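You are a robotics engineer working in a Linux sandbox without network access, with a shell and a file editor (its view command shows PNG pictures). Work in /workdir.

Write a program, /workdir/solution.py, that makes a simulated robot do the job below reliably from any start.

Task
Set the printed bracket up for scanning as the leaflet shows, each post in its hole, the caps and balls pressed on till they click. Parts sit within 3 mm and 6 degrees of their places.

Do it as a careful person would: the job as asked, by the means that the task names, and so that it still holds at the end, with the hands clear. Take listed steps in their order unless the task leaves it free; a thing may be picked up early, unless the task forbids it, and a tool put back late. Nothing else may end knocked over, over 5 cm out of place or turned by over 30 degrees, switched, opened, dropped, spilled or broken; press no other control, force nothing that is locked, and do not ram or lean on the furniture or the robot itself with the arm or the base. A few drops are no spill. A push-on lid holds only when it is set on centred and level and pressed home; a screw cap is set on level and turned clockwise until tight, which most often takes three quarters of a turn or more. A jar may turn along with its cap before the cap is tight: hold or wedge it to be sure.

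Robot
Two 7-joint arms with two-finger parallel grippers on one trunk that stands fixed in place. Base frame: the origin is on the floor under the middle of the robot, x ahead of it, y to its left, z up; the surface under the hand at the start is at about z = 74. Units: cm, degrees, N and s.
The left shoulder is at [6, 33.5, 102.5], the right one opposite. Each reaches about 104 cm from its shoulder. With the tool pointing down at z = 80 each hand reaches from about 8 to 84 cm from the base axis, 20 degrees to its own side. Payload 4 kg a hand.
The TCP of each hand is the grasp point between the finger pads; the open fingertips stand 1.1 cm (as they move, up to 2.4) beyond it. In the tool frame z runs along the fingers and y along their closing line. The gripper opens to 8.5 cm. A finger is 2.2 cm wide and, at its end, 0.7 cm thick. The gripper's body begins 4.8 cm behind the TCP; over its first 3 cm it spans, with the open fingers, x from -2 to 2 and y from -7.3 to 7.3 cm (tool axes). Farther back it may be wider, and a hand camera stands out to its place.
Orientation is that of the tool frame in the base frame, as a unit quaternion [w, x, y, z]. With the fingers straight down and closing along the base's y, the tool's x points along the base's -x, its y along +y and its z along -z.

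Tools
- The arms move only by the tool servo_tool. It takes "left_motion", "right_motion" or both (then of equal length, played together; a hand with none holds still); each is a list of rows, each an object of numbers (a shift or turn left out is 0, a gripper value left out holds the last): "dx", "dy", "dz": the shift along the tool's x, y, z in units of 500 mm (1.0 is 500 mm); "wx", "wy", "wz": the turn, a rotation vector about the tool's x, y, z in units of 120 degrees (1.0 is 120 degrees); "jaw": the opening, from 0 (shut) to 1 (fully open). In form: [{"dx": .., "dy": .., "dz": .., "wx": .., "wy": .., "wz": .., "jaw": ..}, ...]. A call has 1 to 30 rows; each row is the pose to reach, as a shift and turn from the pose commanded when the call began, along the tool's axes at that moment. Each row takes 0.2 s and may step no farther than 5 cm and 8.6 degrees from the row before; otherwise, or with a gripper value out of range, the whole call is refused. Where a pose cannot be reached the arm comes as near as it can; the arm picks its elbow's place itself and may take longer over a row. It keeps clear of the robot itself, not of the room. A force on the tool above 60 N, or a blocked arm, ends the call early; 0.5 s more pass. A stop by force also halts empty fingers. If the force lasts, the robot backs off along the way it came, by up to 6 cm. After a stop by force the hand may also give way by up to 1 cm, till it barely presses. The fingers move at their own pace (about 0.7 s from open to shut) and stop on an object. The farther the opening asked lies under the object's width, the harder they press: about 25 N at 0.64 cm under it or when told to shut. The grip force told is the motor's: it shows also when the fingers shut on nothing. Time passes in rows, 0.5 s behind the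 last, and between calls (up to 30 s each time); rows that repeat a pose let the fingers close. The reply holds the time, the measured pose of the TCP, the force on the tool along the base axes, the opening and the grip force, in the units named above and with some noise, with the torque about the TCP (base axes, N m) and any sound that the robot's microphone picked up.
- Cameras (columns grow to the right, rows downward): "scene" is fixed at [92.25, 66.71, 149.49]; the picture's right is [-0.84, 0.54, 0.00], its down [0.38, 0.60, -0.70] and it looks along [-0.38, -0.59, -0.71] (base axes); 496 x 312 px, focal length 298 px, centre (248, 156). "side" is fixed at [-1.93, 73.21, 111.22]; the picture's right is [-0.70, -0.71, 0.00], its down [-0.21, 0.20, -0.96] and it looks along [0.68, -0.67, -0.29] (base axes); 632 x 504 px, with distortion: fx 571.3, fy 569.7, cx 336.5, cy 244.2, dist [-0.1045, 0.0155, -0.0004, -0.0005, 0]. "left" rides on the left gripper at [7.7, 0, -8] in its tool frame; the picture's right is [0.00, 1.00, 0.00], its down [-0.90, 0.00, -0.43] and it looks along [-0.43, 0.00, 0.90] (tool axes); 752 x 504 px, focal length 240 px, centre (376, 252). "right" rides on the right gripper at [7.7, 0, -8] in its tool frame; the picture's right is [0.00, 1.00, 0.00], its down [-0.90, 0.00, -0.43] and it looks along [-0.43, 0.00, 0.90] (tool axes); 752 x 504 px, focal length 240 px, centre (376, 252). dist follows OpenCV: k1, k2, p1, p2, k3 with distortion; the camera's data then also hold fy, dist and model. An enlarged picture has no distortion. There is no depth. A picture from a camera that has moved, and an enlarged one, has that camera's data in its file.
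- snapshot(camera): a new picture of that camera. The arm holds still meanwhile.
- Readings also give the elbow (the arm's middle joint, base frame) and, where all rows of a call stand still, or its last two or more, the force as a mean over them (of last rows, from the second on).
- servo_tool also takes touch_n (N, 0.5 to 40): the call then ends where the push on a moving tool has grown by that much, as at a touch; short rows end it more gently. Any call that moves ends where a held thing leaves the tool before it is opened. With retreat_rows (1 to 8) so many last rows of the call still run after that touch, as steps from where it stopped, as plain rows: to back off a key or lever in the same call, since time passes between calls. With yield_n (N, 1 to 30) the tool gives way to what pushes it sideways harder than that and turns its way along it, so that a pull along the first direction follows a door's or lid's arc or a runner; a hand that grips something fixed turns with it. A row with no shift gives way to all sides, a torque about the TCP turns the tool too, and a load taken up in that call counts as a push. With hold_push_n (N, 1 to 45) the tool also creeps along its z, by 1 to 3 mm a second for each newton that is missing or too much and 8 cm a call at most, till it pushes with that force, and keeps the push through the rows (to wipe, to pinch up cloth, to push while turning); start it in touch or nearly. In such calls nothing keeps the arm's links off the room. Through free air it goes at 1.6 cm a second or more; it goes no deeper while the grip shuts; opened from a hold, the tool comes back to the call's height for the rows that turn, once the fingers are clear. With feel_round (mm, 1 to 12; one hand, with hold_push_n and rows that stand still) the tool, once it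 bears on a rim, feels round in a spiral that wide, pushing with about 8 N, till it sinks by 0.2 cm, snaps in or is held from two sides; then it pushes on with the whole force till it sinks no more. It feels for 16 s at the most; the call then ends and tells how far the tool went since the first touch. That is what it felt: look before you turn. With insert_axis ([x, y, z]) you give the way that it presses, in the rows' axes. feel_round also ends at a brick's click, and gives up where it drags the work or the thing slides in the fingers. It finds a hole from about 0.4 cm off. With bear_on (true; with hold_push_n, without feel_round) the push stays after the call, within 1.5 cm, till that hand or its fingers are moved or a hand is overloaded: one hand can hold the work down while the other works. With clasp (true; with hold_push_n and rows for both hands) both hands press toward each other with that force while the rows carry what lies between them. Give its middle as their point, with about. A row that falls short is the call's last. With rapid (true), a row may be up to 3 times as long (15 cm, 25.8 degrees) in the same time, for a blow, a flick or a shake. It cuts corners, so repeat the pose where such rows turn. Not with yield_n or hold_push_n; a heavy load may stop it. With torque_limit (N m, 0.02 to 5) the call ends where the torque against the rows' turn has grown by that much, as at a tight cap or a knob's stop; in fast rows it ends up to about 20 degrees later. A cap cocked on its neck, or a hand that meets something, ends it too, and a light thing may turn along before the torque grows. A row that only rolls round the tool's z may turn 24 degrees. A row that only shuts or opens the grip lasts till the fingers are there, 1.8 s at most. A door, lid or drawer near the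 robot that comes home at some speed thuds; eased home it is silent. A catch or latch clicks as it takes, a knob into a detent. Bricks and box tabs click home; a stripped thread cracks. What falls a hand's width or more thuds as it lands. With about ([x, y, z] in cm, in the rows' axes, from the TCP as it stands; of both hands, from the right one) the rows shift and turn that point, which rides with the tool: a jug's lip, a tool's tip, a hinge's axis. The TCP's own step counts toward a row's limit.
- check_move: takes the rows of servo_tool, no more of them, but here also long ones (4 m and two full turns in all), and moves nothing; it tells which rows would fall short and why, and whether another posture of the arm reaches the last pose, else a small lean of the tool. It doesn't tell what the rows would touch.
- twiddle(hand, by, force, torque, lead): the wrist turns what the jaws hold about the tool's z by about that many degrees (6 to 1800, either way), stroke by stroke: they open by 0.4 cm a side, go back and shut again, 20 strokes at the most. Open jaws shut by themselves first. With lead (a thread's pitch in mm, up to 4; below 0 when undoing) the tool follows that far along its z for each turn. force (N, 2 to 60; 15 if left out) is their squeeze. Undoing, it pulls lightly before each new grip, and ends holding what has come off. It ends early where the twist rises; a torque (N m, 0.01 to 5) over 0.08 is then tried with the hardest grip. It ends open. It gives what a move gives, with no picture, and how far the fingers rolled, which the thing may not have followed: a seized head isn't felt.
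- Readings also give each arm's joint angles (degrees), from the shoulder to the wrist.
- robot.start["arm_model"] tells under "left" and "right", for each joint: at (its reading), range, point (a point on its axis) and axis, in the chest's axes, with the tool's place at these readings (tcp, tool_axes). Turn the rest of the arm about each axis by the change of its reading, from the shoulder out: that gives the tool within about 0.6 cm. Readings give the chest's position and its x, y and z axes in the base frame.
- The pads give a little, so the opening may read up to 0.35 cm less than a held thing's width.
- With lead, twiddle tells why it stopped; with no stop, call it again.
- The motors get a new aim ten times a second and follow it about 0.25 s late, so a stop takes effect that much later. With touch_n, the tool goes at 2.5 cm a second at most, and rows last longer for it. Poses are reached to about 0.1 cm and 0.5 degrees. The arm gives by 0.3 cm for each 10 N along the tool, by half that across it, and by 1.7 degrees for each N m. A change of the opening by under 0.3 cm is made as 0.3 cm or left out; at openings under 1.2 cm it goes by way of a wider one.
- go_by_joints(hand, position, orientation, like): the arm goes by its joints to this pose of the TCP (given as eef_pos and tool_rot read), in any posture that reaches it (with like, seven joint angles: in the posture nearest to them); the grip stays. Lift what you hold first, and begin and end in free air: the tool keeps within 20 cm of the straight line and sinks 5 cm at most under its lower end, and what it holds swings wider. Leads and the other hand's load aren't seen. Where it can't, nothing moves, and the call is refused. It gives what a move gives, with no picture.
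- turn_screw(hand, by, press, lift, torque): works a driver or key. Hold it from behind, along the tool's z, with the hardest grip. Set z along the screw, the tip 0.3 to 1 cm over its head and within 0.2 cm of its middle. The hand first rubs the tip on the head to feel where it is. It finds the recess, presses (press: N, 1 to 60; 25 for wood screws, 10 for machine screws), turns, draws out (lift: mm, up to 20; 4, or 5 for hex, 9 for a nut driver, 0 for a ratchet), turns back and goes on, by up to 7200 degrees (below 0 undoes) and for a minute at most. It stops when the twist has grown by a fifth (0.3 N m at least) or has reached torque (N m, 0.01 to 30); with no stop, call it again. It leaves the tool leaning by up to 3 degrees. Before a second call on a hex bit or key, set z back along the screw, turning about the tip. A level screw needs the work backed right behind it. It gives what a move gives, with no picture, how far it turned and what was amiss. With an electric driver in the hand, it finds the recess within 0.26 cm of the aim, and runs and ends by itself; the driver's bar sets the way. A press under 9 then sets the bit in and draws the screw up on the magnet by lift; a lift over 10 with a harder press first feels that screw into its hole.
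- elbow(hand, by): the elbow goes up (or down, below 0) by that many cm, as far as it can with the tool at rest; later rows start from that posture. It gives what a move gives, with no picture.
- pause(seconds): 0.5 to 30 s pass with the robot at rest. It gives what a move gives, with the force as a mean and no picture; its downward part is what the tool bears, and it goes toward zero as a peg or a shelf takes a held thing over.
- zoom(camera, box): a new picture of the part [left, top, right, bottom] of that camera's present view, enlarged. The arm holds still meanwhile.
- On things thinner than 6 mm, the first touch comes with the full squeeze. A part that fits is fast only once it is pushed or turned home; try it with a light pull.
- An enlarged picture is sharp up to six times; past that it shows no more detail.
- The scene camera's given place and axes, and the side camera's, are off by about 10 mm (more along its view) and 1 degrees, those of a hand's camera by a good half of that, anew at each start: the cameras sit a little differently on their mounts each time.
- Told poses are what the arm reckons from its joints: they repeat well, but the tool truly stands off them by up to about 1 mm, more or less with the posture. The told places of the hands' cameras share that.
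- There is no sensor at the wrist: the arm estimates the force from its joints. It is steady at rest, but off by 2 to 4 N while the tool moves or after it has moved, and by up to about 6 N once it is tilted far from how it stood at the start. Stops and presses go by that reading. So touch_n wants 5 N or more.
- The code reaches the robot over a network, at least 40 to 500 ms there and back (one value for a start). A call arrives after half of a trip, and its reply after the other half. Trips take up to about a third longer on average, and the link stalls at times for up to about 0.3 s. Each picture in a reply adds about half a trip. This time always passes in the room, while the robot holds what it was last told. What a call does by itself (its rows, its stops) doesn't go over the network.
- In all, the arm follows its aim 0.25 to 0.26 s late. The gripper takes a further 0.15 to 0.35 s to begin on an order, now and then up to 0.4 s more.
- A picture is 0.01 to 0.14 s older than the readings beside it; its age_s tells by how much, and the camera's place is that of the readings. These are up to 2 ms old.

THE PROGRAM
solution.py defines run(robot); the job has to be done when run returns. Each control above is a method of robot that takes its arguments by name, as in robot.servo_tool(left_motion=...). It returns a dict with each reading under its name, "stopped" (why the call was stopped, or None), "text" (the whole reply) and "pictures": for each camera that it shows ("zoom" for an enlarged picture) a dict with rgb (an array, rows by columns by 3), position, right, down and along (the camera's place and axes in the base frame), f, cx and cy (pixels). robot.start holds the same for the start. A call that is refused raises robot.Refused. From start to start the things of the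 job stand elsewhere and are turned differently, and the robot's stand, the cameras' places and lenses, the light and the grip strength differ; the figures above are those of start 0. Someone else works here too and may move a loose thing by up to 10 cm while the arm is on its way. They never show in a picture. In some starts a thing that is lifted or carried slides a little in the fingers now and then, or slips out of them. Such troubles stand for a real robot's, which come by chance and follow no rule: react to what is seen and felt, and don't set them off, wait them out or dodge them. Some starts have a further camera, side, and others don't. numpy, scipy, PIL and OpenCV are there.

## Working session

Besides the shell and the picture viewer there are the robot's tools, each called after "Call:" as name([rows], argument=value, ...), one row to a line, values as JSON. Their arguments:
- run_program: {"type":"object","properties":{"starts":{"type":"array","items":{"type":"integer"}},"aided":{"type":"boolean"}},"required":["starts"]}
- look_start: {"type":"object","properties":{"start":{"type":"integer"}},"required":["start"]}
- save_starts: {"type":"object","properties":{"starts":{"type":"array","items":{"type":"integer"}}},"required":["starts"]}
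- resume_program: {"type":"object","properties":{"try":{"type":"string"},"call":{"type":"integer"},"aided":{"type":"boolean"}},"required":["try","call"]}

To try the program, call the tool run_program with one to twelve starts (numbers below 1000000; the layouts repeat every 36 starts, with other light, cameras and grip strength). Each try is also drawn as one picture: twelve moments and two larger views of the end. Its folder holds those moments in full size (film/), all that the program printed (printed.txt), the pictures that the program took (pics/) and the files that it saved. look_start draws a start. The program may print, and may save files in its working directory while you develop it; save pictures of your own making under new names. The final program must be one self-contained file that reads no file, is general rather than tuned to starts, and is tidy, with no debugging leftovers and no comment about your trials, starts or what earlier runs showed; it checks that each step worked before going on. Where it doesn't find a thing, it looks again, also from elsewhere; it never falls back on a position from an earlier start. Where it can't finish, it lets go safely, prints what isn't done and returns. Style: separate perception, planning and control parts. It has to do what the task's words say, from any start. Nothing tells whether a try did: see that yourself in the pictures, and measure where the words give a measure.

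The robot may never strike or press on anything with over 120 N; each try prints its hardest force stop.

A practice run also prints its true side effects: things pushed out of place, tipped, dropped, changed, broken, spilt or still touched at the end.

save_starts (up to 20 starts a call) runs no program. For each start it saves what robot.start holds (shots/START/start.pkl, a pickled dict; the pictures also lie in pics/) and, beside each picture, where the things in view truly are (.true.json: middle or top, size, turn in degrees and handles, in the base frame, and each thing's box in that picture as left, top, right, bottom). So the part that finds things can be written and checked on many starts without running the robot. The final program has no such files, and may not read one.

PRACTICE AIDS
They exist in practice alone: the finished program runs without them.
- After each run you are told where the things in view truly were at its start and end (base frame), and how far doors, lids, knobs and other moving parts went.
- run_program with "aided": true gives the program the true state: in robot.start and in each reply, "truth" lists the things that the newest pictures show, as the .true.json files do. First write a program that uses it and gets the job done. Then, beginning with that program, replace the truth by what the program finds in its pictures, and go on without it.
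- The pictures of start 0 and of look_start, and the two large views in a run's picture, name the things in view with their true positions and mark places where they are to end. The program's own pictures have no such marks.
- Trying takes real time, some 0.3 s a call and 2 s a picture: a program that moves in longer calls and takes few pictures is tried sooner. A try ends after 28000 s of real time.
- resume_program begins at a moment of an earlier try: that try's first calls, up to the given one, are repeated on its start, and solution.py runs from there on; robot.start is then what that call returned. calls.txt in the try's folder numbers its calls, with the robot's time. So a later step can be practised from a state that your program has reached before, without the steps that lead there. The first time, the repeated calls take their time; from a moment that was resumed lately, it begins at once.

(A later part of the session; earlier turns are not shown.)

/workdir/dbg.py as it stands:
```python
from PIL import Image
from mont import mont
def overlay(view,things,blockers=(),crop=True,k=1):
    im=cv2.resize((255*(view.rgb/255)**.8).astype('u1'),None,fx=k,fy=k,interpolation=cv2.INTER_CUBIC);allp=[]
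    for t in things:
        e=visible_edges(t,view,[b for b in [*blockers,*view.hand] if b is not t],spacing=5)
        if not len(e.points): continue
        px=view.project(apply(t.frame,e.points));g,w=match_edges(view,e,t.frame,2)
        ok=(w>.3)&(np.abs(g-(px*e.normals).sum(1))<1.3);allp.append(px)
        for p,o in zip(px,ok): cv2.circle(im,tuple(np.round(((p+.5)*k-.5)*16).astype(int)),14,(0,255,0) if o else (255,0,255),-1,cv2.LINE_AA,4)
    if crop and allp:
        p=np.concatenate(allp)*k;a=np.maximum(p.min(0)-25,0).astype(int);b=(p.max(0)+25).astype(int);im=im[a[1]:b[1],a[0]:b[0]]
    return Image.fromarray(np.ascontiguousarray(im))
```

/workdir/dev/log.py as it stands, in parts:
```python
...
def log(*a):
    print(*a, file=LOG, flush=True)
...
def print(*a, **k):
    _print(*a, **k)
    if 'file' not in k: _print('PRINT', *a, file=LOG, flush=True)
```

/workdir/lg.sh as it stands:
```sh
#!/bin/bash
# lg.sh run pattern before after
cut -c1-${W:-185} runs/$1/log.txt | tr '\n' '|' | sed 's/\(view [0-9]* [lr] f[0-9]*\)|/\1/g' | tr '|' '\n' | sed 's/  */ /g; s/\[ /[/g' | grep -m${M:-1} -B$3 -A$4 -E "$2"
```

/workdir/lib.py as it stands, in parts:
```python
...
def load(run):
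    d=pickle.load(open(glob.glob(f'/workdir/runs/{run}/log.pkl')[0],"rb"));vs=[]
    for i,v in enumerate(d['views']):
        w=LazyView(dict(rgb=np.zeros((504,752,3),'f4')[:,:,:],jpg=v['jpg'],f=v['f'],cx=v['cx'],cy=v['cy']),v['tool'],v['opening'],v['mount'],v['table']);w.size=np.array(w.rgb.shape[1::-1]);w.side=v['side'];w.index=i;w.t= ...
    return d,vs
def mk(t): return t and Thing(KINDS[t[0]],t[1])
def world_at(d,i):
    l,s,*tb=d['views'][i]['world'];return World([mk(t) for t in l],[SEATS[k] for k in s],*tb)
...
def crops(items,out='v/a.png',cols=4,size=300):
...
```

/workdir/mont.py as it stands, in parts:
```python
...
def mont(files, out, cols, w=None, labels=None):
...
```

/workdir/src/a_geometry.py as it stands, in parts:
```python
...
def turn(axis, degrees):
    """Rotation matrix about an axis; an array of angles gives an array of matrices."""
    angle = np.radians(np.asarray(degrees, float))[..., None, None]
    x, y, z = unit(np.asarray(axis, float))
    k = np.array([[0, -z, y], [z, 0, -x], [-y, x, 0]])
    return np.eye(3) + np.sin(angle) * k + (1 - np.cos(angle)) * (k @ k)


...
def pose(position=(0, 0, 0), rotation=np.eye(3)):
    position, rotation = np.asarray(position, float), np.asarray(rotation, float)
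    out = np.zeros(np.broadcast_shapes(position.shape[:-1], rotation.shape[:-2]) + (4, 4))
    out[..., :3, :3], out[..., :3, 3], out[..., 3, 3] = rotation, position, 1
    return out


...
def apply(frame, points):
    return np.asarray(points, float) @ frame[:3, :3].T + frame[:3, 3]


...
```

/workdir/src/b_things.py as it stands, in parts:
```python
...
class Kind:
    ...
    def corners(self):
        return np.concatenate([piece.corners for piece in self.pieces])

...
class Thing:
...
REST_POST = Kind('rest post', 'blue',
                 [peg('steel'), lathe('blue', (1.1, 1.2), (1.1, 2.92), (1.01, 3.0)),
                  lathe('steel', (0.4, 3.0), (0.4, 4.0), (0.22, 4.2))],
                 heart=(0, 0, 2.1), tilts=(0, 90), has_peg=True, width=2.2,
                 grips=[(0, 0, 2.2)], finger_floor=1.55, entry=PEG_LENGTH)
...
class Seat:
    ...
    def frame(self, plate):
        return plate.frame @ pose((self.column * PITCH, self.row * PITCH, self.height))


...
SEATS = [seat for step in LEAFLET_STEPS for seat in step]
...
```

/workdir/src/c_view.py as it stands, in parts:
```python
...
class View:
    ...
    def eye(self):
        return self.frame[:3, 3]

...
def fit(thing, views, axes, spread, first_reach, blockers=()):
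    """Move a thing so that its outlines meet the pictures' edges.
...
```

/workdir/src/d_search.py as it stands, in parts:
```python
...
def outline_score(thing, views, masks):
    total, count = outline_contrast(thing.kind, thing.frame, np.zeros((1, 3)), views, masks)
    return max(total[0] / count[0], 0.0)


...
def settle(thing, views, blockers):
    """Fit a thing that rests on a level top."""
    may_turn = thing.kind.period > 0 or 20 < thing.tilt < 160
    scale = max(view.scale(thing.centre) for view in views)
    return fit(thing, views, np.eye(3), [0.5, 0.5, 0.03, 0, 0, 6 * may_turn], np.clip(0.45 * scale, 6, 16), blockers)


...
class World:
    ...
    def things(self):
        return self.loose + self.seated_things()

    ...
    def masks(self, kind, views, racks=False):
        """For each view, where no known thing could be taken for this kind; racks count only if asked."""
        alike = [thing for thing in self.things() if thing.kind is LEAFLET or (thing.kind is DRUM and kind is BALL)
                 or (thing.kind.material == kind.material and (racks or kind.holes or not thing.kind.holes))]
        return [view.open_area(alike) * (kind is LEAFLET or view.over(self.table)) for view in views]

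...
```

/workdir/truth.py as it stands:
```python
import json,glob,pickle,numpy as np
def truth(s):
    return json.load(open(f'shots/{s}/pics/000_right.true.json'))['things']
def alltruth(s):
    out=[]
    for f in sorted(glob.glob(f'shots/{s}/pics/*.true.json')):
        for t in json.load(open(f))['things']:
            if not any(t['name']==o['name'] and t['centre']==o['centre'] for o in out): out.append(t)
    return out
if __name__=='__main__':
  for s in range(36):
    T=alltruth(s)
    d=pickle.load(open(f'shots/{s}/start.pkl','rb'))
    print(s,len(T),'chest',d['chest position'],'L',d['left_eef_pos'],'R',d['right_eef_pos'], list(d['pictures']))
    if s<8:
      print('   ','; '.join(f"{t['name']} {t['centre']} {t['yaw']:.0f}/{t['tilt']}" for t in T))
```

View /workdir/v/a.png

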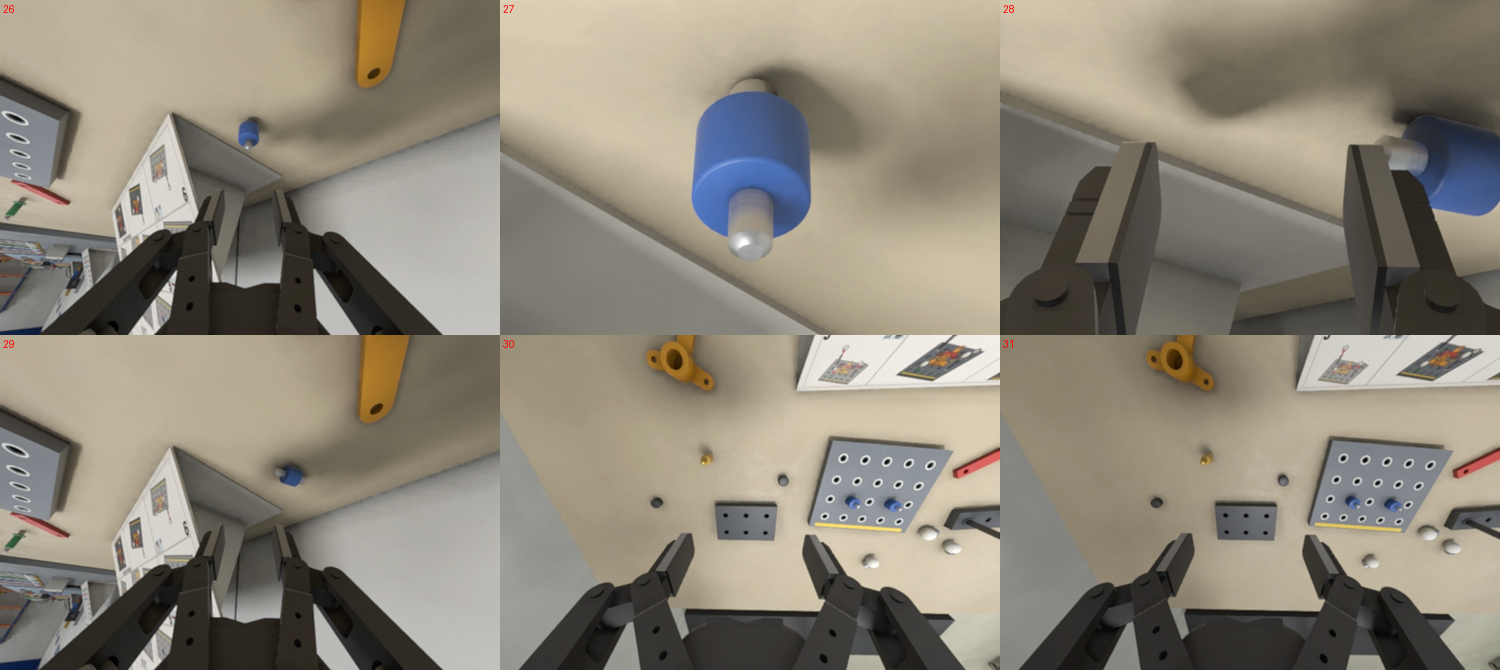

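```bash
cd /workdir && ./lg.sh 013_start36 "way left cost5.4" 0 32 | cut -c1-150; grep -n "rest post" runs/013_start44/log.txt | cut -c1-140| head -40
```

```text
 way left cost5.4 tilt45 at[47.96 1.66 76.75] open4.0 
 t336 l n16 at[47.94 1.7 83.75] e[-0.02 0.04 0. ] r0.1 w4.05 g0.1 F[-1.4, 1.1, 2.4]
 view 48 l f240 refind rest post [47. -0. 75.1] [-0.07 -0.04 -0. ] rot[-0. 0. 0.1] merit0.76/0.76
 view 49 l f1393 refind rest post [46.93 -0.04 75.1 ] [-0.02 0.01 -0. ] rot[-0. 0. 0.24] merit0.78/0.78
 t338 l n2 at[47.85 1.55 82.27] e[-0.01 -0.08 0.02] r0.3 w4.05 g0.0 F[-1.6, 2.0, 3.2]
 t341 l n4 {'touch_n': 8.0} at[47.84 1.63 76.67] e[-0.02 -0. -0.08] r0.3 w4.05 g0.1 F[-1.4, 0.4, 1.9]
 view 50 l f938 refind rest post [46.91 -0.03 75.1 ] [-0.01 -0. -0. ] rot[0. -0. -0.04] merit0.76/0.76
 t343 l n4 at[47.82 1.67 76.78] e[-0.02 0.04 0.11] r0.5 w2.16 g41.0 F[-3.3, 0.4, 4.4]
 t344 l n4 at[47.86 1.73 79.73] e[0.04 0.06 -0.05] r0.2 w2.16 g41.0 F[-1.7, 0.6, 1.0]
 t350 l n23 at[67.92 -2.76 82.09] e[0.04 -0.06 -0.05] r0.4 w2.16 g40.7 F[-0.9, -0.1, -1.9]
 view 51 l f240 refind hole plate [62.86 -1.2 76.1 ] [-0.02 -0.03 0. ] rot[0. -0. 0.07] merit0.84/0.84
 view 52 l f586 in hand rest post [0.01 -0.07 0.01] rot[0.22 0.39 -0.19] sup0.44/0.42/0.46/0.23
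 plate [-0.01 0.01 -0.02] rot[-0.02 -0.04 -0.06] sup0.99
 t351 l n3 at[67.74 -2.67 80.36] e[-0.06 0.02 -0.07] r0.4 w2.16 g40.9 F[-0.6, -0.8, -1.5]
 t355 l n15 {'touch_n': 14.0} at[67.88 -2.68 78.92] e[0.35 -0.15 1.56] r0.2 w2.16 g40.9 F[-4.0, 0.4, -2.1] stopped in row 15 : TOUCH
 view 53 l f741 in hand rest post [-0.01 0.1 -0. ] rot[-0.06 0.33 0.1 ] sup0.52/0.45/0.46/0.44
 plate [-0.02 0.01 -0.01] rot[-0.09 -0.02 -0.02] sup0.99
 t357 l n4 at[67.88 -2.68 78.92] e[0. 0. 0.] r0.0 w3.12 g0.0 F[-3.6, 0.3, -3.0]
 t359 l n6 at[67.89 -2.71 85.88] e[0.01 -0.03 -0.04] r0.4 w3.12 g0.0 F[-1.9, -1.1, -2.3]
 view 54 l f898 plate [0. 0.01 -0.01] rot[-0.05 -0.05 -0.02] sup0.83
 on seat rest post [-0.01 0.05 0.02] rot[-0.07 -0.18 -0.02] sup0.74/0.23
SEAT 3 clamp post #0 real 489
 way left cost0.1 tilt0 at[69.27 32.33 78.01] open3.6 
 t364 l n19 at[69.32 32.3 84.98] e[0.05 -0.03 -0.03] r0.3 w3.63 g0.1 F[0.0, -0.6, 0.2]
 view 55 l f240 refind clamp post [69.27 32.33 76.5 ] [-0.08 0.02 -0. ] rot[0. 0. 0.] merit0.85/0.85
 view 56 l f1442 refind clamp post [69.19 32.35 76.5 ] [0. 0. 0.01] rot[0. 0. 0.] merit0.83/0.83
 t366 l n2 at[69.19 32.35 83.42] e[-0. 0. -0.1] r0.3 w3.63 g0.1 F[0.3, -2.6, 0.2]
 t369 l n4 {'touch_n': 8.0} at[69.2 32.37 78.07] e[0.01 0.02 0.05] r0.3 w3.63 g0.1 F[-0.8, -0.2, -0.5]
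 view 57 l f851 refind clamp post [69.19 32.35 76.51] [-0.03 -0.01 0.02] rot[0. 0. 0.] merit0.83/0.83
 t371 l n4 at[69.19 32.34 78.07] e[-0.01 -0.03 0. ] r0.0 w1.8 g40.6 F[-0.8, -0.6, -0.6]
 t372 l n4 at[69.21 32.33 81.08] e[0.02 -0.01 0.01] r0.0 w1.8 g40.5 F[-1.9, 0.2, -1.5]
 t377 l n20 at[65.01 2.83 81.91] e[-0.18 0. -0.24] r0.3 w1.8 g40.5 F[-1.2, 0.8, -0.4]
 view 58 l f240 refind hole plate [62.84 -1.23 76.1 ] [0.02 0.05 0.01] rot[-0. -0. 0.02] merit0.82/0.82
25:  found leaflet[90.3 -6.8 78.4]/0 wide rack[59.3 17.6 75.8]/0 long rack[ 63.2 -33.9  75.8]/0 bracket[75.4 16.  74.8]/0 strap[ 82.4 -33.8 
26:SEAT 0 rest post #0 real 124
30:  refind rest post [40.03  7.13 76.1 ] [ 0.04 -0.05 -0.  ] rot[0. 0. 0.] merit0.76/0.75
32:  refind rest post [40.08  7.08 76.1 ] [-0.01 -0.    0.  ] rot[0. 0. 0.] merit0.88/0.88
36:  refind rest post [40.07  7.08 76.1 ] [ 0.05 -0.04  0.01] rot[0. 0. 0.] merit0.84/0.84
43:  in hand rest post [ 0.05 -0.01  0.05] rot[-0.32  0.22  0.13] sup0.84/0.83/0.83/0.83
48:  in hand rest post [ 0.02  0.   -0.02] rot[ 0.14 -0.24  0.08] sup0.73/0.74/0.74/0.76
54:  on seat rest post [ 0.03 -0.    0.01] rot[-0.11 -0.07  0.03] sup0.95/0.95
55:SEAT 1 rest post #0 real 168
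59:  refind rest post [41.59 17.89 76.1 ] [ 0.   -0.03 -0.  ] rot[0. 0. 0.] merit0.78/0.78
61:  refind rest post [41.59 17.85 76.1 ] [-0.01  0.    0.  ] rot[0. 0. 0.] merit0.93/0.93
65:  refind rest post [41.58 17.86 76.11] [-0.   -0.04  0.01] rot[0. 0. 0.] merit0.83/0.83
72:  in hand rest post [ 0.01 -0.02 -0.03] rot[-0.26  0.27 -0.1 ] sup0.83/0.80/0.83/0.47
77:  in hand rest post [ 0.01 -0.   -0.02] rot[ 0.08 -0.49  0.02] sup0.72/0.51/0.72/0.36
83:  on seat rest post [0.03 0.01 0.01] rot[-0.05  0.06  0.04] sup0.91/0.91
84:SEAT 2 rest post #0 real 203
89:  refind rest post [67.66 20.65 75.1 ] [ 0.05 -0.01 -0.  ] rot[-0.  -0.  -2.1] merit0.76/0.76
91:  refind rest post [67.71 20.64 75.1 ] [0. 0. 0.] rot[ 0.   -0.   -0.32] merit0.86/0.86
95:  refind rest post [67.71 20.64 75.1 ] [-0.02  0.01 -0.01] rot[-0.   -0.    0.13] merit0.84/0.84
107:  refind rest post [41.  -0.  75.1] [ 0.06  0.05 -0.  ] rot[-0.   -0.    0.18] merit0.81/0.81
109:  refind rest post [41.06  0.05 75.1 ] [-0.01  0.   -0.  ] rot[ 0.    0.   -0.23] merit0.88/0.88
113:  refind rest post [41.05  0.05 75.1 ] [-0.05  0.05  0.03] rot[ 0.    0.   -0.03] merit0.84/0.84
117:PRINT Setback: the rest post is not in the fingers.
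118:SEAT 2 rest post #1 real 262
121:  found rest post[42.4 -1.3 75.1]/90 missing []
125:  refind rest post [42.39 -1.31 75.1 ] [-0.04  0.08 -0.  ] rot[0.   0.   0.73] merit0.78/0.78
127:  refind rest post [42.35 -1.23 75.1 ] [-0.   -0.01  0.  ] rot[ 0.    0.   -0.55] merit0.87/0.87
131:  refind rest post [42.34 -1.24 75.1 ] [-0.07  0.11  0.04] rot[0.   0.   0.03] merit0.82/0.82
138:  in hand rest post [ 0.05 -0.01 -0.05] rot[ 0.04 -0.34  0.2 ] sup0.83/0.85/0.84/0.84
143:  in hand rest post [ 0.03 -0.   -0.04] rot[-0.13 -0.39 -0.12] sup0.80/0.80/0.82/0.78
149:  on seat rest post [-0.04  0.02 -0.02] rot[-0.04  0.02 -0.02] sup0.85/0.81
```

```bash
cd /workdir && cat > tflip.py <<'E'
exec(open('lib.py').read())
def flip(t): return Thing(t.kind, t.frame@pose(t.kind.heart,turn(Y,180))@pose(-np.array(t.kind.heart)))
for run in sys.argv[1:]:
    d,vs=load(run)
    for e in d['events']:
        t=mk(e[3] or e[2])
        if t.kind is REST_POST and e[0]=='refind' and t.tilt>20 and e[3]:
            v=vs[e[1]];w=world_at(d,e[1]);w.loose=[x for x in w.loose if np.linalg.norm(x.centre-t.centre)>1]
            m=w.masks(t.kind,[v]);o=[]
            for x in (t,flip(t)):
                th,s=settle(x,[v],w.things());o.append((round(s,2),round(float(outline_score(th,[v],m)),2)))
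            print(run,e[1],int(v.focal),o)
        if t.kind is REST_POST and e[0] in('hand','seat') and e[3]:
            v=vs[e[1]];o=[]
            for x in (t,flip(t)): o.append(round(fit(x,[v],np.eye(3),[.1,.1,.1,1,1,1],8)[1],2))
            print(run,e[1],e[0],o)
E
python tflip.py 013_start36 013_start44 | sed 's/np.float64//g'; python - <<'E'
exec(open('lib.py').read())
crops([('013_start36',i,'rest post') for i in (46,47,49,50,52,54)]+[('013_start44',i,'rest post') for i in (27,30)],size=370)
E
```

```text
013_start36 16 hand [(0.67), (0.54)]
013_start36 17 hand [(0.61), (0.5)]
013_start36 18 seat [(0.92), (0.86)]
013_start36 23 hand [(0.67), (0.69)]
013_start36 24 hand [(0.6), (0.58)]
013_start36 25 seat [(0.9), (0.82)]
013_start36 45 240 [((0.72), 0.76), ((0.83), 0.8)]
013_start36 46 1331 [((0.68), 0.8), ((0.82), 0.84)]
013_start36 47 1112 [((0.71), 0.69), ((0.85), 0.7)]
013_start36 48 240 [((0.7), 0.82), ((0.65), 0.8)]
013_start36 49 1392 [((0.7), 0.86), ((0.73), 0.85)]
013_start36 50 938 [((0.7), 0.82), ((0.8), 0.82)]
013_start36 52 hand [(0.45), (0.74)]
013_start36 53 hand [(0.54), (0.64)]
013_start36 54 seat [(0.73), (0.8)]
013_start44 16 hand [(0.83), (0.64)]
013_start44 17 hand [(0.74), (0.58)]
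013_start44 18 seat [(0.95), (0.86)]
013_start44 23 hand [(0.82), (0.69)]
013_start44 24 hand [(0.72), (0.63)]
013_start44 25 seat [(0.91), (0.8)]
013_start44 26 240 [((0.77), 0.76), ((0.77), 0.74)]
013_start44 27 1350 [((0.93), 0.8), ((0.77), 0.79)]
013_start44 28 932 [((0.89), 0.79), ((0.78), 0.72)]
013_start44 29 240 [((0.85), 0.76), ((0.75), 0.75)]
013_start44 30 1297 [((0.96), 0.8), ((0.8), 0.78)]
013_start44 31 1150 [((0.97), 0.75), ((0.84), 0.73)]
013_start44 33 240 [((0.82), 0.74), ((0.71), 0.72)]
013_start44 34 1325 [((0.95), 0.8), ((0.79), 0.79)]
013_start44 35 1120 [((0.95), 0.71), ((0.83), 0.66)]
013_start44 37 hand [(0.84), (0.75)]
013_start44 38 hand [(0.82), (0.71)]
013_start44 39 seat [(0.84), (0.76)]
```

View /workdir/v/a.png

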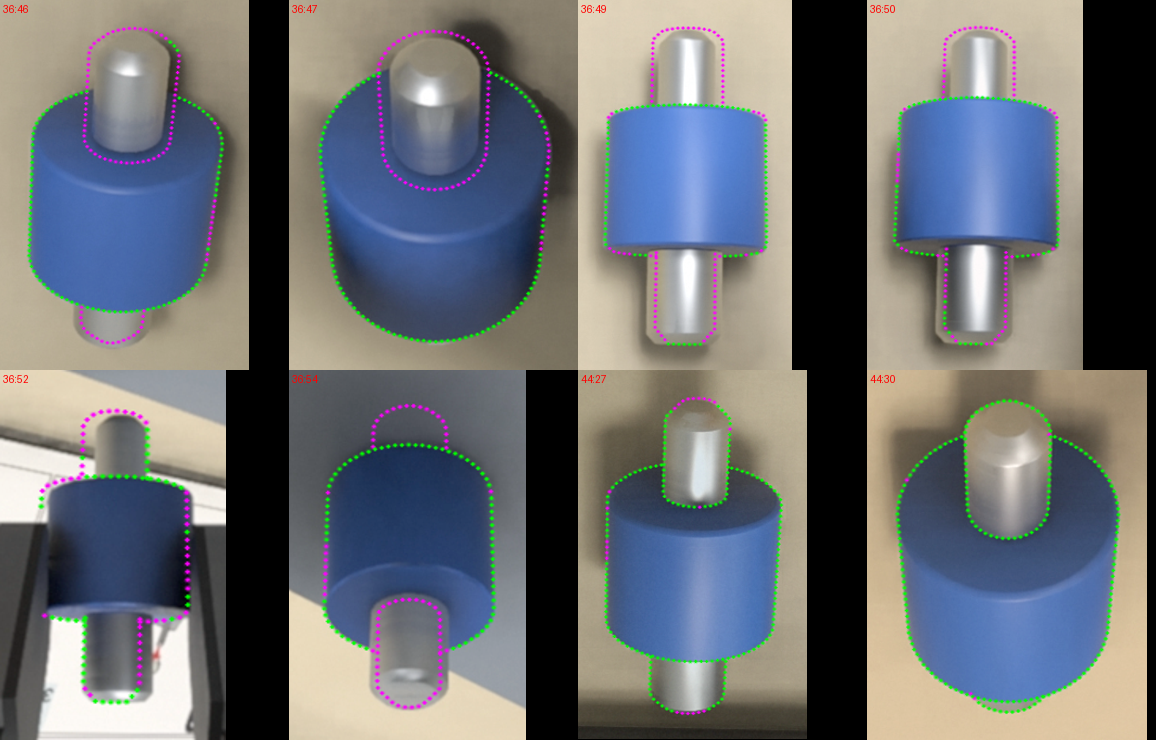

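```bash
cd /workdir && ./lg.sh 013_start40 "PRINT Setback" 9 16 | cut -c1-170; echo; ./lg.sh 013_start39 "PRINT Setback" 9 16| cut -c1-170; echo;  ./lg.sh 013_start57 "PRINT Setback" 7 10| cut -c1-170
```

```text
 t352 r n12 at[70.43 -1.07 85.72] e[-0.11 -0.08 0.02] r0.1 w2.2 g41.9 F[-1.7, 1.7, -0.4]
 view 64 r f240 refind hole plate [72.81 3.28 76.09] [0.03 0.02 -0. ] rot[0. -0. 0.05] merit0.82/0.82
 view 65 r f747 in hand cap [0.01 -0. -0.01] rot[-0.11 -0.1 0.02] sup0.88/0.87/0.87/0.85
 plate [0. -0.01 0.01] rot[0.01 -0.01 0.01] sup0.97
 t354 r n3 at[70.58 -0.98 83.97] e[0. 0.02 -0.02] r0.1 w2.2 g41.8 F[0.2, 2.3, 0.9]
 t357 r n14 {'touch_n': 14.0} at[70.77 -0.93 83.51] e[0.45 0.2 2.34] r0.3 w2.2 g41.5 F[-0.6, 0.7, 1.5] stopped in row 8 : TOUCH
 t361 r n3 {'hold_push_n': 14, 'feel_round': 3} at[70.91 -0.9 82.74] e[0.14 0.03 -0.77] r0.4 w2.2 g41.4 F[-1.8, 2.1, 3.5] the right tool went since the first touch: [0.08
 view 66 r f797 in hand cap [0.01 0. -0.01] rot[0.03 -0.07 0.01] sup0.66/0.63/0.65/0.64
 plate [-0. -0.02 0.01] rot[-0. -0. -0.05] sup0.93
PRINT Setback: the cap did not go into its seat.
SEAT 7 cap #1 real 529
 t363 r n6 at[70.92 -0.88 89.66] e[0.01 0.02 -0.08] r0.2 w2.2 g42.0 F[0.3, 1.0, -1.2]
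 view 67 r f240 t365 r n5 at[70.66 -0.99 85.63] e[0.09 0. -0.04] r0.3 w2.2 g41.6 F[1.2, 1.9, 1.4]
 view 68 r f240 refind hole plate [72.84 3.29 76.09] [0.03 -0.03 -0.02] rot[-0. 0. -0.03] merit0.81/0.81
 view 69 r f762 in hand cap [0.01 -0. -0.01] rot[-0.04 -0.13 -0.11] sup0.88/0.86/0.83/0.83
 plate [0. 0.01 0.02] rot[-0. -0.02 -0.05] sup0.96
 t368 r n3 at[70.56 -0.97 83.94] e[-0.03 0.05 -0.02] r0.2 w2.2 g42.3 F[-1.2, 2.3, 2.9]
 t371 r n15 {'touch_n': 14.0} at[70.74 -1.04 83.44] e[0.44 0.13 2.5 ] r0.9 w2.2 g41.7 F[-0.5, 2.1, 2.3] stopped in row 10 : TOUCH
 t374 r n3 {'hold_push_n': 14, 'feel_round': 3} at[70.66 -0.98 82.66] e[-0.08 0.06 -0.78] r0.4 w2.2 g42.3 F[-1.0, 2.6, -1.1] the right tool went since the first touch: [-
 view 70 r f808 in hand cap [0. 0. -0.] rot[0.06 -0.29 0.01] sup0.68/0.62/0.66/0.67
 plate [-0.05 0.03 0.03] rot[-0.01 0.01 -0.01] sup0.95
 t377 r n4 at[70.7 -0.99 82.6 ] e[0.04 -0.01 -0.06] r0.0 w3.08 g0.1 F[-0.1, 2.7, -0.8]
 t379 r n6 at[70.71 -0.93 89.63] e[0.01 0.06 0.03] r0.0 w3.08 g0.0 F[-0.4, 2.5, 0.5]
 view 71 r f1275 plate [-0.03 0.02 0.05] rot[-0.01 0. -0.02] sup0.98
 on seat cap [0.01 -0.04 0. ] rot[-0.03 0. -0.01] sup0.81/0.88
 t381 r n4 at[70.95 -0.46 86.73] e[-0.01 -0.07 -0.06] r0.2 w0.0 g34.2 F[0.1, 2.2, 1.4]

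 t627 r n30 at[56.98 -1.11 89.21] e[-0.02 -0.07 0.06] r0.2 w2.75 g31.8 F[-0.4, 0.9, -2.3]
 view 116 r f240 refind hole plate [53.23 -8.98 76.11] [0.01 0.13 -0.03] rot[-0. 0. -0.03] merit0.59/0.59
 view 117 r f519 in hand ball [0.02 0.02 0.02] rot[-0.06 -0.15 0.12] sup0.70/0.13/0.71/0.27
 plate [-0.02 0.03 -0.01] rot[0.01 -0. -0.12] sup0.96
 t629 r n3 at[57.05 -0.87 87.45] e[0.06 0.05 0. ] r0.1 w2.75 g31.8 F[-0.3, 2.1, -2.6]
 t632 r n14 {'touch_n': 14.0} at[57.06 -0.87 87.21] e[0.34 0.22 2.56] r0.3 w2.75 g32.0 F[-0.7, 1.7, -2.1] stopped in row 7 : TOUCH
 t649 r n3 {'hold_push_n': 14, 'feel_round': 3} at[56.99 -1.02 87.2 ] e[-0.07 -0.15 -0.01] r1.0 w2.75 g31.5 F[-0.7, 1.8, 4.0] the right tool went since the first touch: [
 view 118 r f625 in hand ball [-0.01 0. -0. ] rot[-0.05 -0.02 0.07] sup0.68/0.15/0.69/0.12
 plate [-0.01 0. -0. ] rot[0. 0. -0.01] sup0.78
PRINT Setback: the ball did not go into its seat.
SEAT 14 ball #1 real 999
 t652 r n6 at[57.01 -1.1 93.59] e[0.02 -0.08 -0.41] r1.1 w2.75 g31.7 F[-1.4, 0.6, -3.5]
 view 119 r f240 t654 r n4 at[56.97 -0.97 89.11] e[-0.03 -0.04 -0.04] r0.2 w2.75 g31.4 F[-1.6, 3.1, -1.3]
 view 120 r f240 refind hole plate [53.24 -8.86 76.08] [0. -0.03 0. ] rot[-0. 0. -0.02] merit0.60/0.61
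 view 121 r f527 in hand ball [0. 0. 0.] rot[-0.08 -0.11 0.1 ] sup0.78/0.12/0.76/0.27
 plate [-0.02 0.01 -0.01] rot[0.01 0. -0.08] sup0.96
 t656 r n3 at[57.02 -0.99 87.42] e[0.02 -0.04 -0.03] r0.3 w2.75 g31.9 F[-1.5, 0.8, -2.2]
 t659 r n13 {'touch_n': 14.0} at[56.98 -1.08 86.28] e[0.22 0.03 1.46] r0.8 w2.75 g31.7 F[-1.2, 0.6, -1.2] heard: snap stopped in row 12 : TOUCH
 t661 r n4 at[57. -1. 86.27] e[0.02 0.08 -0.01] r0.7 w3.67 g0.0 F[0.4, 3.0, -1.6]
 t663 r n6 at[56.98 -0.97 93.3 ] e[-0.02 0.03 0.03] r0.0 w3.67 g0.1 F[-1.3, 1.0, -1.9]
 view 122 r f726 plate [0.01 0.05 -0. ] rot[0.03 0.02 -0.07] sup0.96
 on seat ball [0.01 -0.01 0.03] rot[-0.01 -0.38 -0.02] sup0.95/0.11
SEAT 15 ball #0 real 1025
 way right cost1.1 tilt20 at[79.37 -4.95 76.87] open4.6 STOPOVER
 t672 r n12 at[79.4 -4.9 83.9] e[0.03 0.05 0.03] r0.1 w4.56 g0.1 F[0.6, 2.4, 0.5]
 view 123 r f240 refind ball [79.79 -5.02 75.41] [-0. 0.05 0. ] rot[-0. -0. 0.32] merit0.72/0.71

 t145 l n2 at[69.46 33.04 83.49] e[0. -0.05 0.05] r0.2 w4.05 g0.0 F[0.5, -0.3, 0.8]
 t148 l n4 {'touch_n': 8.0} at[69.52 33.11 77.87] e[0.06 0.02 -0.07] r0.5 w4.05 g0.1 F[0.9, 0.0, 2.6]
 view 21 l f1004 refind rest post [69.46 33.09 76.1 ] [0.03 -0.01 -0.01] rot[0. 0. 0.] merit0.83/0.83
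 t152 l n4 at[69.53 33.11 77.92] e[0.01 0. 0.05] r0.0 w2.19 g25.5 F[1.1, 0.0, 2.7]
 t153 l n4 at[69.52 33.16 80.86] e[-0.01 0.05 -0.06] r0.0 w2.19 g26.0 F[1.8, 0.2, -1.5]
 LOST [60.72, -5.41, 82.12] 0.0 stopped in row 18 (left hand): the held thing left the tool; the commanded pose is now the measured one 
 t160 l n4 at[60.72 -5.41 82.13] e[0. 0. 0.01] r0.2 w3.08 g0.1 F[0.3, 1.7, 1.2]
PRINT Setback: the rest post is not in the fingers.
SEAT 1 rest post #1 real 224
 t162 l n6 at[60.7 -5.47 89.13] e[-0.02 -0.06 0. ] r0.2 w3.08 g0.1 F[1.1, 0.4, -0.7]
 view 22 l f240 view 23 l f1442 plate [0.03 -0. -0.1 ] rot[-0.05 0.05 -0.19] sup0.84
 on seat rest post [-0.01 -0.02 0.01] rot[0.04 0.05 0.03] sup0.96/0.96
SEAT 2 rest post #0 real 229
 way left cost0.4 tilt10 at[45.81 34.47 78.1 ] open4.0 
 t168 l n18 at[45.79 34.53 85.12] e[-0.02 0.06 0.02] r0.3 w4.0 g0.1 F[1.0, -0.2, 0.8]
 view 24 l f240 refind rest post [45.62 34.59 76.1 ] [0.05 0.05 -0. ] rot[0. 0. 0.] merit0.78/0.78
 view 25 l f1442 refind rest post [45.67 34.64 76.1 ] [-0.01 0.02 -0.01] rot[0. 0. 0.] merit0.85/0.85
 t171 l n2 at[45.84 34.51 83.54] e[-0.02 -0.03 -0.05] r0.3 w4.0 g0.1 F[0.7, 0.4, 1.9]
```

```bash
cd /workdir && M=4 ./lg.sh 013_start44 "PRINT Setback" 8 8 | cut -c1-170
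```

```text
 view 29 r f240 refind rest post [41. -0. 75.1] [0.06 0.05 -0. ] rot[-0. -0. 0.18] merit0.81/0.81
 view 30 r f1297 refind rest post [41.06 0.05 75.1 ] [-0.01 0. -0. ] rot[0. 0. -0.23] merit0.88/0.88
 t188 r n2 at[41.93 -1.58 82.36] e[-0.01 -0.08 0.02] r0.4 w4.05 g0.0 F[-2.2, -1.3, -0.9]
 t191 r n4 {'touch_n': 8.0} at[41.91 -1.5 76.8 ] e[-0.03 0. -0.04] r0.5 w4.05 g0.1 F[-1.5, -1.1, 1.1]
 view 31 r f1150 refind rest post [41.05 0.05 75.1 ] [-0.05 0.05 0.03] rot[0. 0. -0.03] merit0.84/0.84
 t194 r n4 at[41.93 -1.51 76.81] e[0.02 -0.01 0.01] r0.0 w2.16 g30.9 F[-1.3, -1.2, 1.2]
 LOST [41.96, -1.43, 79.84] 0.0 stopped in row 4 (right hand): the held thing left the tool; the commanded pose is now the measured one 
 t197 r n4 at[41.96 -1.43 79.84] e[0. 0. 0.] r0.0 w3.08 g0.0 F[-0.4, -1.2, -0.6]
PRINT Setback: the rest post is not in the fingers.
SEAT 2 rest post #1 real 262
 t199 r n6 at[41.94 -1.47 86.8 ] e[-0.02 -0.04 -0.04] r0.2 w3.08 g0.0 F[-2.1, -1.5, -0.4]
 view 32 r f240 found rest post[42.4 -1.3 75.1]/90 missing []
 way right cost5.2 tilt30 at[43.36 -2.58 76.9 ] open4.0 
 t202 r n6 at[43.41 -2.51 83.91] e[0.05 0.07 0.01] r0.0 w4.0 g0.1 F[-1.4, -1.5, -0.7]
 view 33 r f240 refind rest post [42.39 -1.31 75.1 ] [-0.04 0.08 -0. ] rot[0. 0. 0.73] merit0.78/0.78
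 view 34 r f1325 refind rest post [42.35 -1.23 75.1 ] [-0. -0.01 0. ] rot[0. 0. -0.55] merit0.87/0.87
 t203 r n2 at[43.27 -2.51 82.4 ] e[-0.06 -0.01 -0. ] r0.2 w4.0 g0.0 F[-2.3, 0.4, -0.5]
--
SEAT 8 cap #0 real 575
 way left cost0.5 tilt10 at[79.07 26.93 76.85] open4.0 
 t398 l n16 at[79.11 27.02 83.93] e[0.04 0.09 0.08] r0.4 w3.96 g0.0 F[-0.4, 2.1, 0.0]
 view 74 l f240 refind cap [79.3 26.93 74.8 ] [-0.03 0.01 -0. ] rot[0. 0. 0.] merit0.77/0.77
 view 75 l f1442 refind cap [79.27 26.95 74.8 ] [-0.01 -0.01 -0.01] rot[0. 0. 0.] merit0.83/0.83
 t399 l n2 at[79.04 26.86 82.39] e[-0. -0.07 0.04] r0.3 w3.96 g0.0 F[-1.7, 1.1, 0.4]
 t402 l n4 {'touch_n': 8.0} at[79.06 27.03 76.81] e[0.02 0.1 -0.04] r0.4 w3.96 g0.1 F[-2.6, 0.9, -0.4]
 view 76 l f1141 refind cap [79.26 26.93 74.8 ] GONE merit0.00/0.10
PRINT Setback: the cap is not between the fingers.
SEAT 8 cap #1 real 587
 t404 l n6 at[79.01 26.98 83.88] e[-0.05 -0.05 0.07] r0.1 w3.96 g0.1 F[-1.0, 2.3, -1.0]
 view 77 l f240 found cap[86.8 29.4 74.8]/0 missing []
 way left cost1.1 tilt20 at[86.39 29.39 76.92] open4.0 
 t406 l n6 at[86.39 29.48 83.87] e[-0. 0.09 -0.05] r0.5 w3.96 g0.0 F[0.0, 2.4, -0.9]
 view 78 l f240 refind cap [86.84 29.39 74.8 ] [-0.02 -0.06 -0. ] rot[0. 0. 0.] merit0.69/0.69
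 view 79 l f1442 refind cap [86.81 29.34 74.8 ] [-0.01 0. -0. ] rot[0. 0. 0.] merit0.70/0.70
 t407 l n2 at[86.35 29.24 82.4 ] e[-0.01 -0.1 -0.02] r0.3 w3.96 g0.1 F[-1.9, 2.3, -0.1]
--
 view 125 r f240 refind hole plate [70.63 -6.68 76.08] [-0.03 0.08 -0.02] rot[0. 0. -0.09] merit0.60/0.60
 view 126 r f545 in hand ball [-0.07 -0.01 -0.08] rot[0.02 -0.19 -0.04] sup0.72/0.25/0.75/0.21
 plate [-0.03 -0.01 -0. ] rot[0. 0. -0.02] sup0.94
 t614 r n3 at[75.88 -0.45 87.57] e[0.06 -0.03 0.02] r0.3 w2.67 g30.5 F[1.2, -1.0, 0.5]
 t616 r n14 {'touch_n': 14.0} at[75.89 -0.27 87.31] e[0.35 0.28 2.54] r0.6 w2.67 g30.4 F[0.4, -0.4, 1.1] stopped in row 10 : TOUCH
 t634 r n3 {'hold_push_n': 14, 'feel_round': 3} at[76.02 -0.69 87.33] e[0.13 -0.42 0.02] r0.4 w2.67 g30.4 F[0.7, 0.3, 6.5] the right tool went since the first touch: [0.0
 view 127 r f623 in hand ball [0.01 0. -0.01] rot[-0.02 -0.16 -0.02] sup0.66/0.19/0.68/0.14
 plate [0.02 0.02 0. ] rot[-0. -0. 0.01] sup0.47
PRINT Setback: the ball did not go into its seat.
SEAT 14 ball #1 real 985
 t636 r n6 at[75.97 -0.65 93.18] e[-0.05 0.04 -0.82] r0.5 w2.67 g31.4 F[1.4, -0.7, 0.9]
 view 128 r f240 t637 r n4 at[75.87 -0.52 89.26] e[0.01 -0.1 0.01] r0.4 w2.67 g30.6 F[1.5, -0.3, -0.1]
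 view 129 r f240 refind hole plate [70.6 -6.6 76.06] [-0.04 0.01 -0.01] rot[0. 0. -0.08] merit0.58/0.58
 view 130 r f543 in hand ball [0. 0. -0.] rot[-0.05 -0.25 0.01] sup0.72/0.21/0.72/0.22
 plate [-0.01 -0.01 0. ] rot[-0. 0. 0.03] sup0.94
 t639 r n3 at[75.83 -0.39 87.52] e[0. 0.04 -0.03] r0.1 w2.67 g31.0 F[1.2, -0.3, 0.0]
 t642 r n13 {'touch_n': 14.0} at[75.98 -0.39 87.3 ] e[0.41 0.16 2.38] r0.7 w2.67 g31.1 F[1.3, -1.3, 0.6] stopped in row 10 : TOUCH
 t659 r n3 {'hold_push_n': 14, 'feel_round': 3} at[76.03 -0.54 87.28] e[0.05 -0.15 -0.02] r0.5 w2.67 g30.9 F[0.6, 0.6, 8.1] the right tool went since the first touch: [0.
 view 131 r f627 in hand ball [-0. -0. -0.01] rot[0.02 -0.06 -0. ] sup0.70/0.16/0.71/0.12
 plate None sup0.36
PRINT Setback: the ball did not go into its seat.
SEAT 14 ball #2 real 1055
 t661 r n6 at[76.03 -0.72 93.3 ] e[0. -0.18 -0.7 ] r0.5 w2.67 g30.6 F[1.4, 0.9, 0.0]
 view 132 r f240 t666 r n24 at[73.12 -47.34 80.04] e[-0.04 -0.01 -0.04] r0.3 w2.67 g31.1 F[-2.4, -0.7, -0.9]
 t667 r n3 at[73.23 -47.26 78.58] e[0.07 0.07 -0. ] r0.3 w2.67 g30.9 F[-2.6, -2.4, -0.4]
 t670 r n13 {'touch_n': 8.0} at[73.13 -47.38 77.04] e[0.18 -0.09 1.06] r0.5 w2.67 g30.4 F[-1.9, -1.4, -0.1] stopped in row 13 : TOUCH
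 t672 r n4 at[73.18 -47.4 76.97] e[0.05 -0.02 -0.07] r0.5 w3.77 g0.1 F[-2.2, -1.7, -0.5]
 t674 r n6 at[73.21 -47.38 84.02] e[0.03 0.02 0.05] r0.0 w3.77 g0.1 F[-2.8, -1.2, -1.0]
 way right cost4.9 tilt20 at[73.03 -25.3 76.87] open4.6 
```

```bash
cd /workdir && cat > terr.py <<'E'
import re,glob,numpy as np
np.set_printoptions(precision=3,suppress=True,linewidth=160)
seqs=[];rows=[]
for f in glob.glob('runs/01[23]*/log.txt'):
    cur={'l':[],'r':[]}
    for l in open(f):
        m=re.match(r'\s+t\d+ ([lr]) n(\d+) (\{.*\})? at\[(.*?)\] e\[(.*?)\] r([\d.]+)',l)
        if 'BY JOINTS' in l:
            for s in cur: cur[s]=[]
        if not m: continue
        s=m[1];e=np.array(m[5].split(),float)
        if 'stopped' in l or 'feel' in l or np.abs(e).max()>.4: 
            if cur[s]: seqs.append(cur[s])
            cur[s]=[];continue
        cur[s].append((int(m[2]),e,float(m[6]),bool(m[3]),l))
E=[np.array([x[1] for x in s]) for s in seqs]
a=np.concatenate([e[:-1] for e in E]);b=np.concatenate([e[1:] for e in E])
print('std e',b.std(0),'lag1',[round(np.corrcoef(a[:,i],b[:,i])[0,1],2) for i in range(3)],len(a))
for k in range(0,9):
    n=np.array([e[:k+1].sum(0) for e in E if len(e)>k]);print(k,len(n),n.mean(0),n.std(0))
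# move just before push
x=np.array([s[-1][1] for s in seqs]);n=np.array([e.sum(0) for e in E]);print('last e',x.std(0),'n',n.std(0))
for s in seqs[:2]:
    c=np.zeros(3)
    for x in s: c=c+x[1];print(x[0],x[1],c,x[2])
E
python terr.py; grep -m3 -A12 "servo_tool" runs/013_start40/calls.txt | head -20
```

```text
std e [0.053 0.044 0.059] lag1 [np.float64(-0.2), np.float64(-0.27), np.float64(-0.2)] 1200
0 152 [ 0.001  0.001 -0.012] [0.044 0.047 0.041]
1 148 [ 0.013 -0.002 -0.008] [0.065 0.058 0.063]
2 145 [ 0.006  0.007 -0.017] [0.095 0.069 0.101]
3 143 [ 0.     0.007 -0.018] [0.1   0.073 0.105]
4 129 [ 0.007  0.014 -0.013] [0.104 0.076 0.112]
5 128 [ 0.013  0.016 -0.004] [0.104 0.072 0.117]
6 127 [0.02  0.013 0.009] [0.106 0.077 0.119]
7 125 [ 0.012  0.016 -0.003] [0.116 0.079 0.132]
8 120 [ 0.006  0.019 -0.016] [0.113 0.089 0.145]
last e [0.041 0.037 0.046] n [0.111 0.088 0.145]
75 [ 0.03  0.02 -0.12] [ 0.03  0.02 -0.12] 0.4
21 [0.   0.01 0.04] [ 0.03  0.03 -0.08] 0.4
21 [-0.01 -0.01  0.06] [ 0.02  0.02 -0.02] 0.2
12 [-0.12  0.04 -0.04] [-0.1   0.06 -0.06] 0.4
21 [0.06 0.03 0.05] [-0.04  0.09 -0.01] 0.2
13 [-0.04 -0.08 -0.03] [-0.08  0.01 -0.04] 0.4
19 [0.14 0.1  0.07] [0.06 0.11 0.03] 0.4
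2 [ 0.05  0.01 -0.03] [0.11 0.12 0.  ] 0.3
4 [-0.03 -0.09  0.  ] [0.08 0.03 0.  ] 0.3
4 [0.01 0.   0.02] [0.09 0.03 0.02] 0.0
4 [ 0.    0.08 -0.02] [0.09 0.11 0.  ] 0.0
11 [0.01 0.07 0.04] [0.1  0.18 0.04] 0.3
3 [-0.01  0.04  0.  ] [0.09 0.22 0.04] 0.3
4 [0.01 0.   0.01] [0.01 0.   0.01] 0.2
6 [ 0.03 -0.07  0.  ] [ 0.04 -0.07  0.01] 0.0
13 [-0.22  0.11  0.01] [-0.18  0.04  0.02] 0.3
2 [ 0.01 -0.09 -0.  ] [-0.17 -0.05  0.02] 0.3
4 [ 0.01  0.02 -0.  ] [-0.16 -0.03  0.02] 0.3
4 [ 0.    0.01 -0.02] [-0.16 -0.02  0.  ] 0.3
4 [-0.02  0.02  0.02] [-0.18 -0.    0.02] 0.2
14 [-0.03 -0.05 -0.07] [-0.21 -0.05 -0.05] 0.4
3 [-0.01  0.02 -0.01] [-0.22 -0.03 -0.06] 0.5
1 8.2 s servo_tool
2 11.0 s servo_tool
3 11.2 s snapshot
4 16.3 s servo_tool
5 16.5 s snapshot
6 21.6 s servo_tool
7 21.8 s snapshot
8 25.1 s servo_tool
9 25.3 s snapshot
10 30.4 s servo_tool
11 30.7 s snapshot
12 43.0 s servo_tool
13 48.6 s servo_tool
14 48.8 s snapshot
15 53.9 s servo_tool
16 54.1 s snapshot
```

```bash
cd /workdir && for s in 44 39 40; do grep -E "on seat (long|short|clamp|ball)" runs/013_start$s/log.txt | sed 's/  */ /g'; done; python - <<'E'
exec(open('lib.py').read())
ims=[]
for run,idx,si in (('013_start44',(126,127,130,131),11),('013_start39',(117,118),11),('013_start40',(65,66),3)):
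    d,vs=load(run)
    for i in idx:
        v=vs[i];w=world_at(d,i);ev={e[0]:mk(e[3] or e[2]) for e in d['events'] if e[1]==i}
        st=Thing(SEATS[si].kind,SEATS[si].frame(ev['plate']))
        f,s=fit(st,[v],np.eye(3),[.15,.15,.03,1,1,0],10,[ev['hand']])
        top=(0,0,st.kind.corners[:,2].max())
        print(run,i,'top off',apply(f.frame,top)-apply(st.frame,top),round(s,2),'held-top',ev['hand'].frame[:3,3]-apply(st.frame,top), 'tilt',round(ev['hand'].tilt,1))
        im=overlay(v,[ev['hand'],st],k=2);im.thumbnail((400,560));ims.append(im)
mont(ims,'v/a.png',4)
E
```

```text
 on seat clamp post [ 0.01 0.01 -0.02] rot[-0.04 -0.15 -0. ] sup0.61/0.34
 on seat clamp post [ 0.04 0. -0.03] rot[-0.17 -0.35 0.01] sup0.66/0.60
 on seat short stem [-0.02 0.01 -0.01] rot[ 0.01 -0.06 -0.01] sup0.83/0.18
 on seat long stem [ 0. -0. -0.01] rot[ 0.08 -0.1 0.01] sup0.89/0.53
 on seat long stem [ 0.03 -0.02 -0.01] rot[-0. -0.08 0.03] sup0.96/0.68
 on seat ball [-0. 0.01 -0.02] rot[ 0.21 -0.24 -0.05] sup0.89/0.13
 on seat ball [0.03 0.01 0.02] rot[ 0.06 -0.35 -0.01] sup0.92/0.14
 on seat ball [0.02 0.03 0.02] rot[-0.24 -0.2 -0.01] sup0.93/0.06
 on seat ball [-0.01 -0.02 -0.01] rot[ 0.01 0.02 -0.01] sup0.83/0.82
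 on seat ball [0.02 0.02 0.03] rot[ 0. 0.01 -0. ] sup0.58/0.62
 on seat ball [0.02 0.02 0.01] rot[-0.01 -0.01 0.03] sup0.91/0.91
 on seat clamp post [ 0.02 -0.01 -0.01] rot[ 0.18 -0.3 0.01] sup0.72/0.63
 on seat clamp post [ 0.02 0.01 -0.02] rot[-0.15 0.21 0.01] sup0.77/0.78
 on seat short stem [-0.02 0.03 -0. ] rot[0.04 0.03 0.03] sup0.86/0.72
 on seat long stem [ 0.01 0.01 -0.01] rot[0.26 0.06 0.07] sup0.89/0.66
 on seat long stem [-0.02 0.01 -0.01] rot[ 0.15 -0.09 0. ] sup0.95/0.72
 on seat ball [-0.03 0.03 0.01] rot[ 0.33 -0.23 0.05] sup0.92/0.11
 on seat ball [ 0.01 -0.01 0.03] rot[-0.01 -0.38 -0.02] sup0.95/0.11
 on seat ball [ 0.01 -0.01 0.02] rot[-0.06 -0.14 -0.03] sup0.92/0.13
 on seat ball [-0.02 0. -0.01] rot[ 0.02 0.06 -0. ] sup0.89/0.89
 on seat ball [ 0.04 0. -0. ] rot[0.06 0.11 0.01] sup0.89/0.89
 on seat ball [0.04 0. 0. ] rot[ 0.06 0.03 -0.02] sup0.94/0.94
 on seat clamp post [-0.02 -0.02 0.01] rot[ 0.1 -0.2 0.03] sup0.71/0.55
 on seat clamp post [ 0.01 -0.03 0.01] rot[-0.1 -0.11 0.02] sup0.73/0.29
 on seat short stem [-0.02 -0.04 -0. ] rot[0.09 0.23 0.03] sup0.92/0.91
 on seat long stem [-0.01 0.02 0. ] rot[ 0.03 0.14 -0.01] sup0.86/0.59
 on seat long stem [ 0.02 0.01 -0.02] rot[-0.02 -0. 0.02] sup0.94/0.59
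 on seat ball [0.05 0.03 0.07] rot[ 0.16 -0.41 -0.04] sup0.81/0.14
 on seat ball [ 0.01 0.04 -0.01] rot[-0.04 -0.01 -0.17] sup0.93/0.92
 on seat ball [ 0.01 0.01 -0.01] rot[-0.25 -0.24 -0.04] sup0.92/0.21
 on seat ball [-0.03 0.01 0. ] rot[-0.42 -0.06 0.04] sup0.95/0.91
 on seat ball [0.02 0.04 0. ] rot[-0.08 -0.06 -0. ] sup0.55/0.38
 on seat ball [0.01 0.02 0. ] rot[ 0.17 -0.1 -0.01] sup0.76/0.73
 on seat ball [-0.02 0. -0.02] rot[-0.06 -0.11 0.02] sup0.76/0.67
013_start44 126 top off [ 0.02 -0.   -0.  ] 0.85 held-top [ 0.06 -0.1   2.11] tilt 0.3
013_start44 127 top off [-0.   -0.27  0.  ] 0.68 held-top [ 0.17 -0.31  0.09] tilt 0.6
013_start44 130 top off [ 0.05 -0.01  0.  ] 0.87 held-top [ 0.04 -0.09  2.01] tilt 0.1
013_start44 131 top off [ 0.22 -0.13  0.03] 0.8 held-top [ 0.22 -0.13  0.06] tilt 0.6
013_start39 117 top off [ 0.02 -0.03 -0.  ] 0.9 held-top [-0.01 -0.19  2.07] tilt 0.1
013_start39 118 top off [-0.01 -0.15  0.  ] 0.9 held-top [-0.   -0.11  0.06] tilt 0.2
013_start40 65 top off [ 0.03  0.07 -0.  ] 0.21 held-top [-0.15 -0.07  2.08] tilt 0.1
013_start40 66 top off [-0.02  0.02  0.  ] 0.19 held-top [ 0.35  0.11 -0.89] tilt 0.1
```

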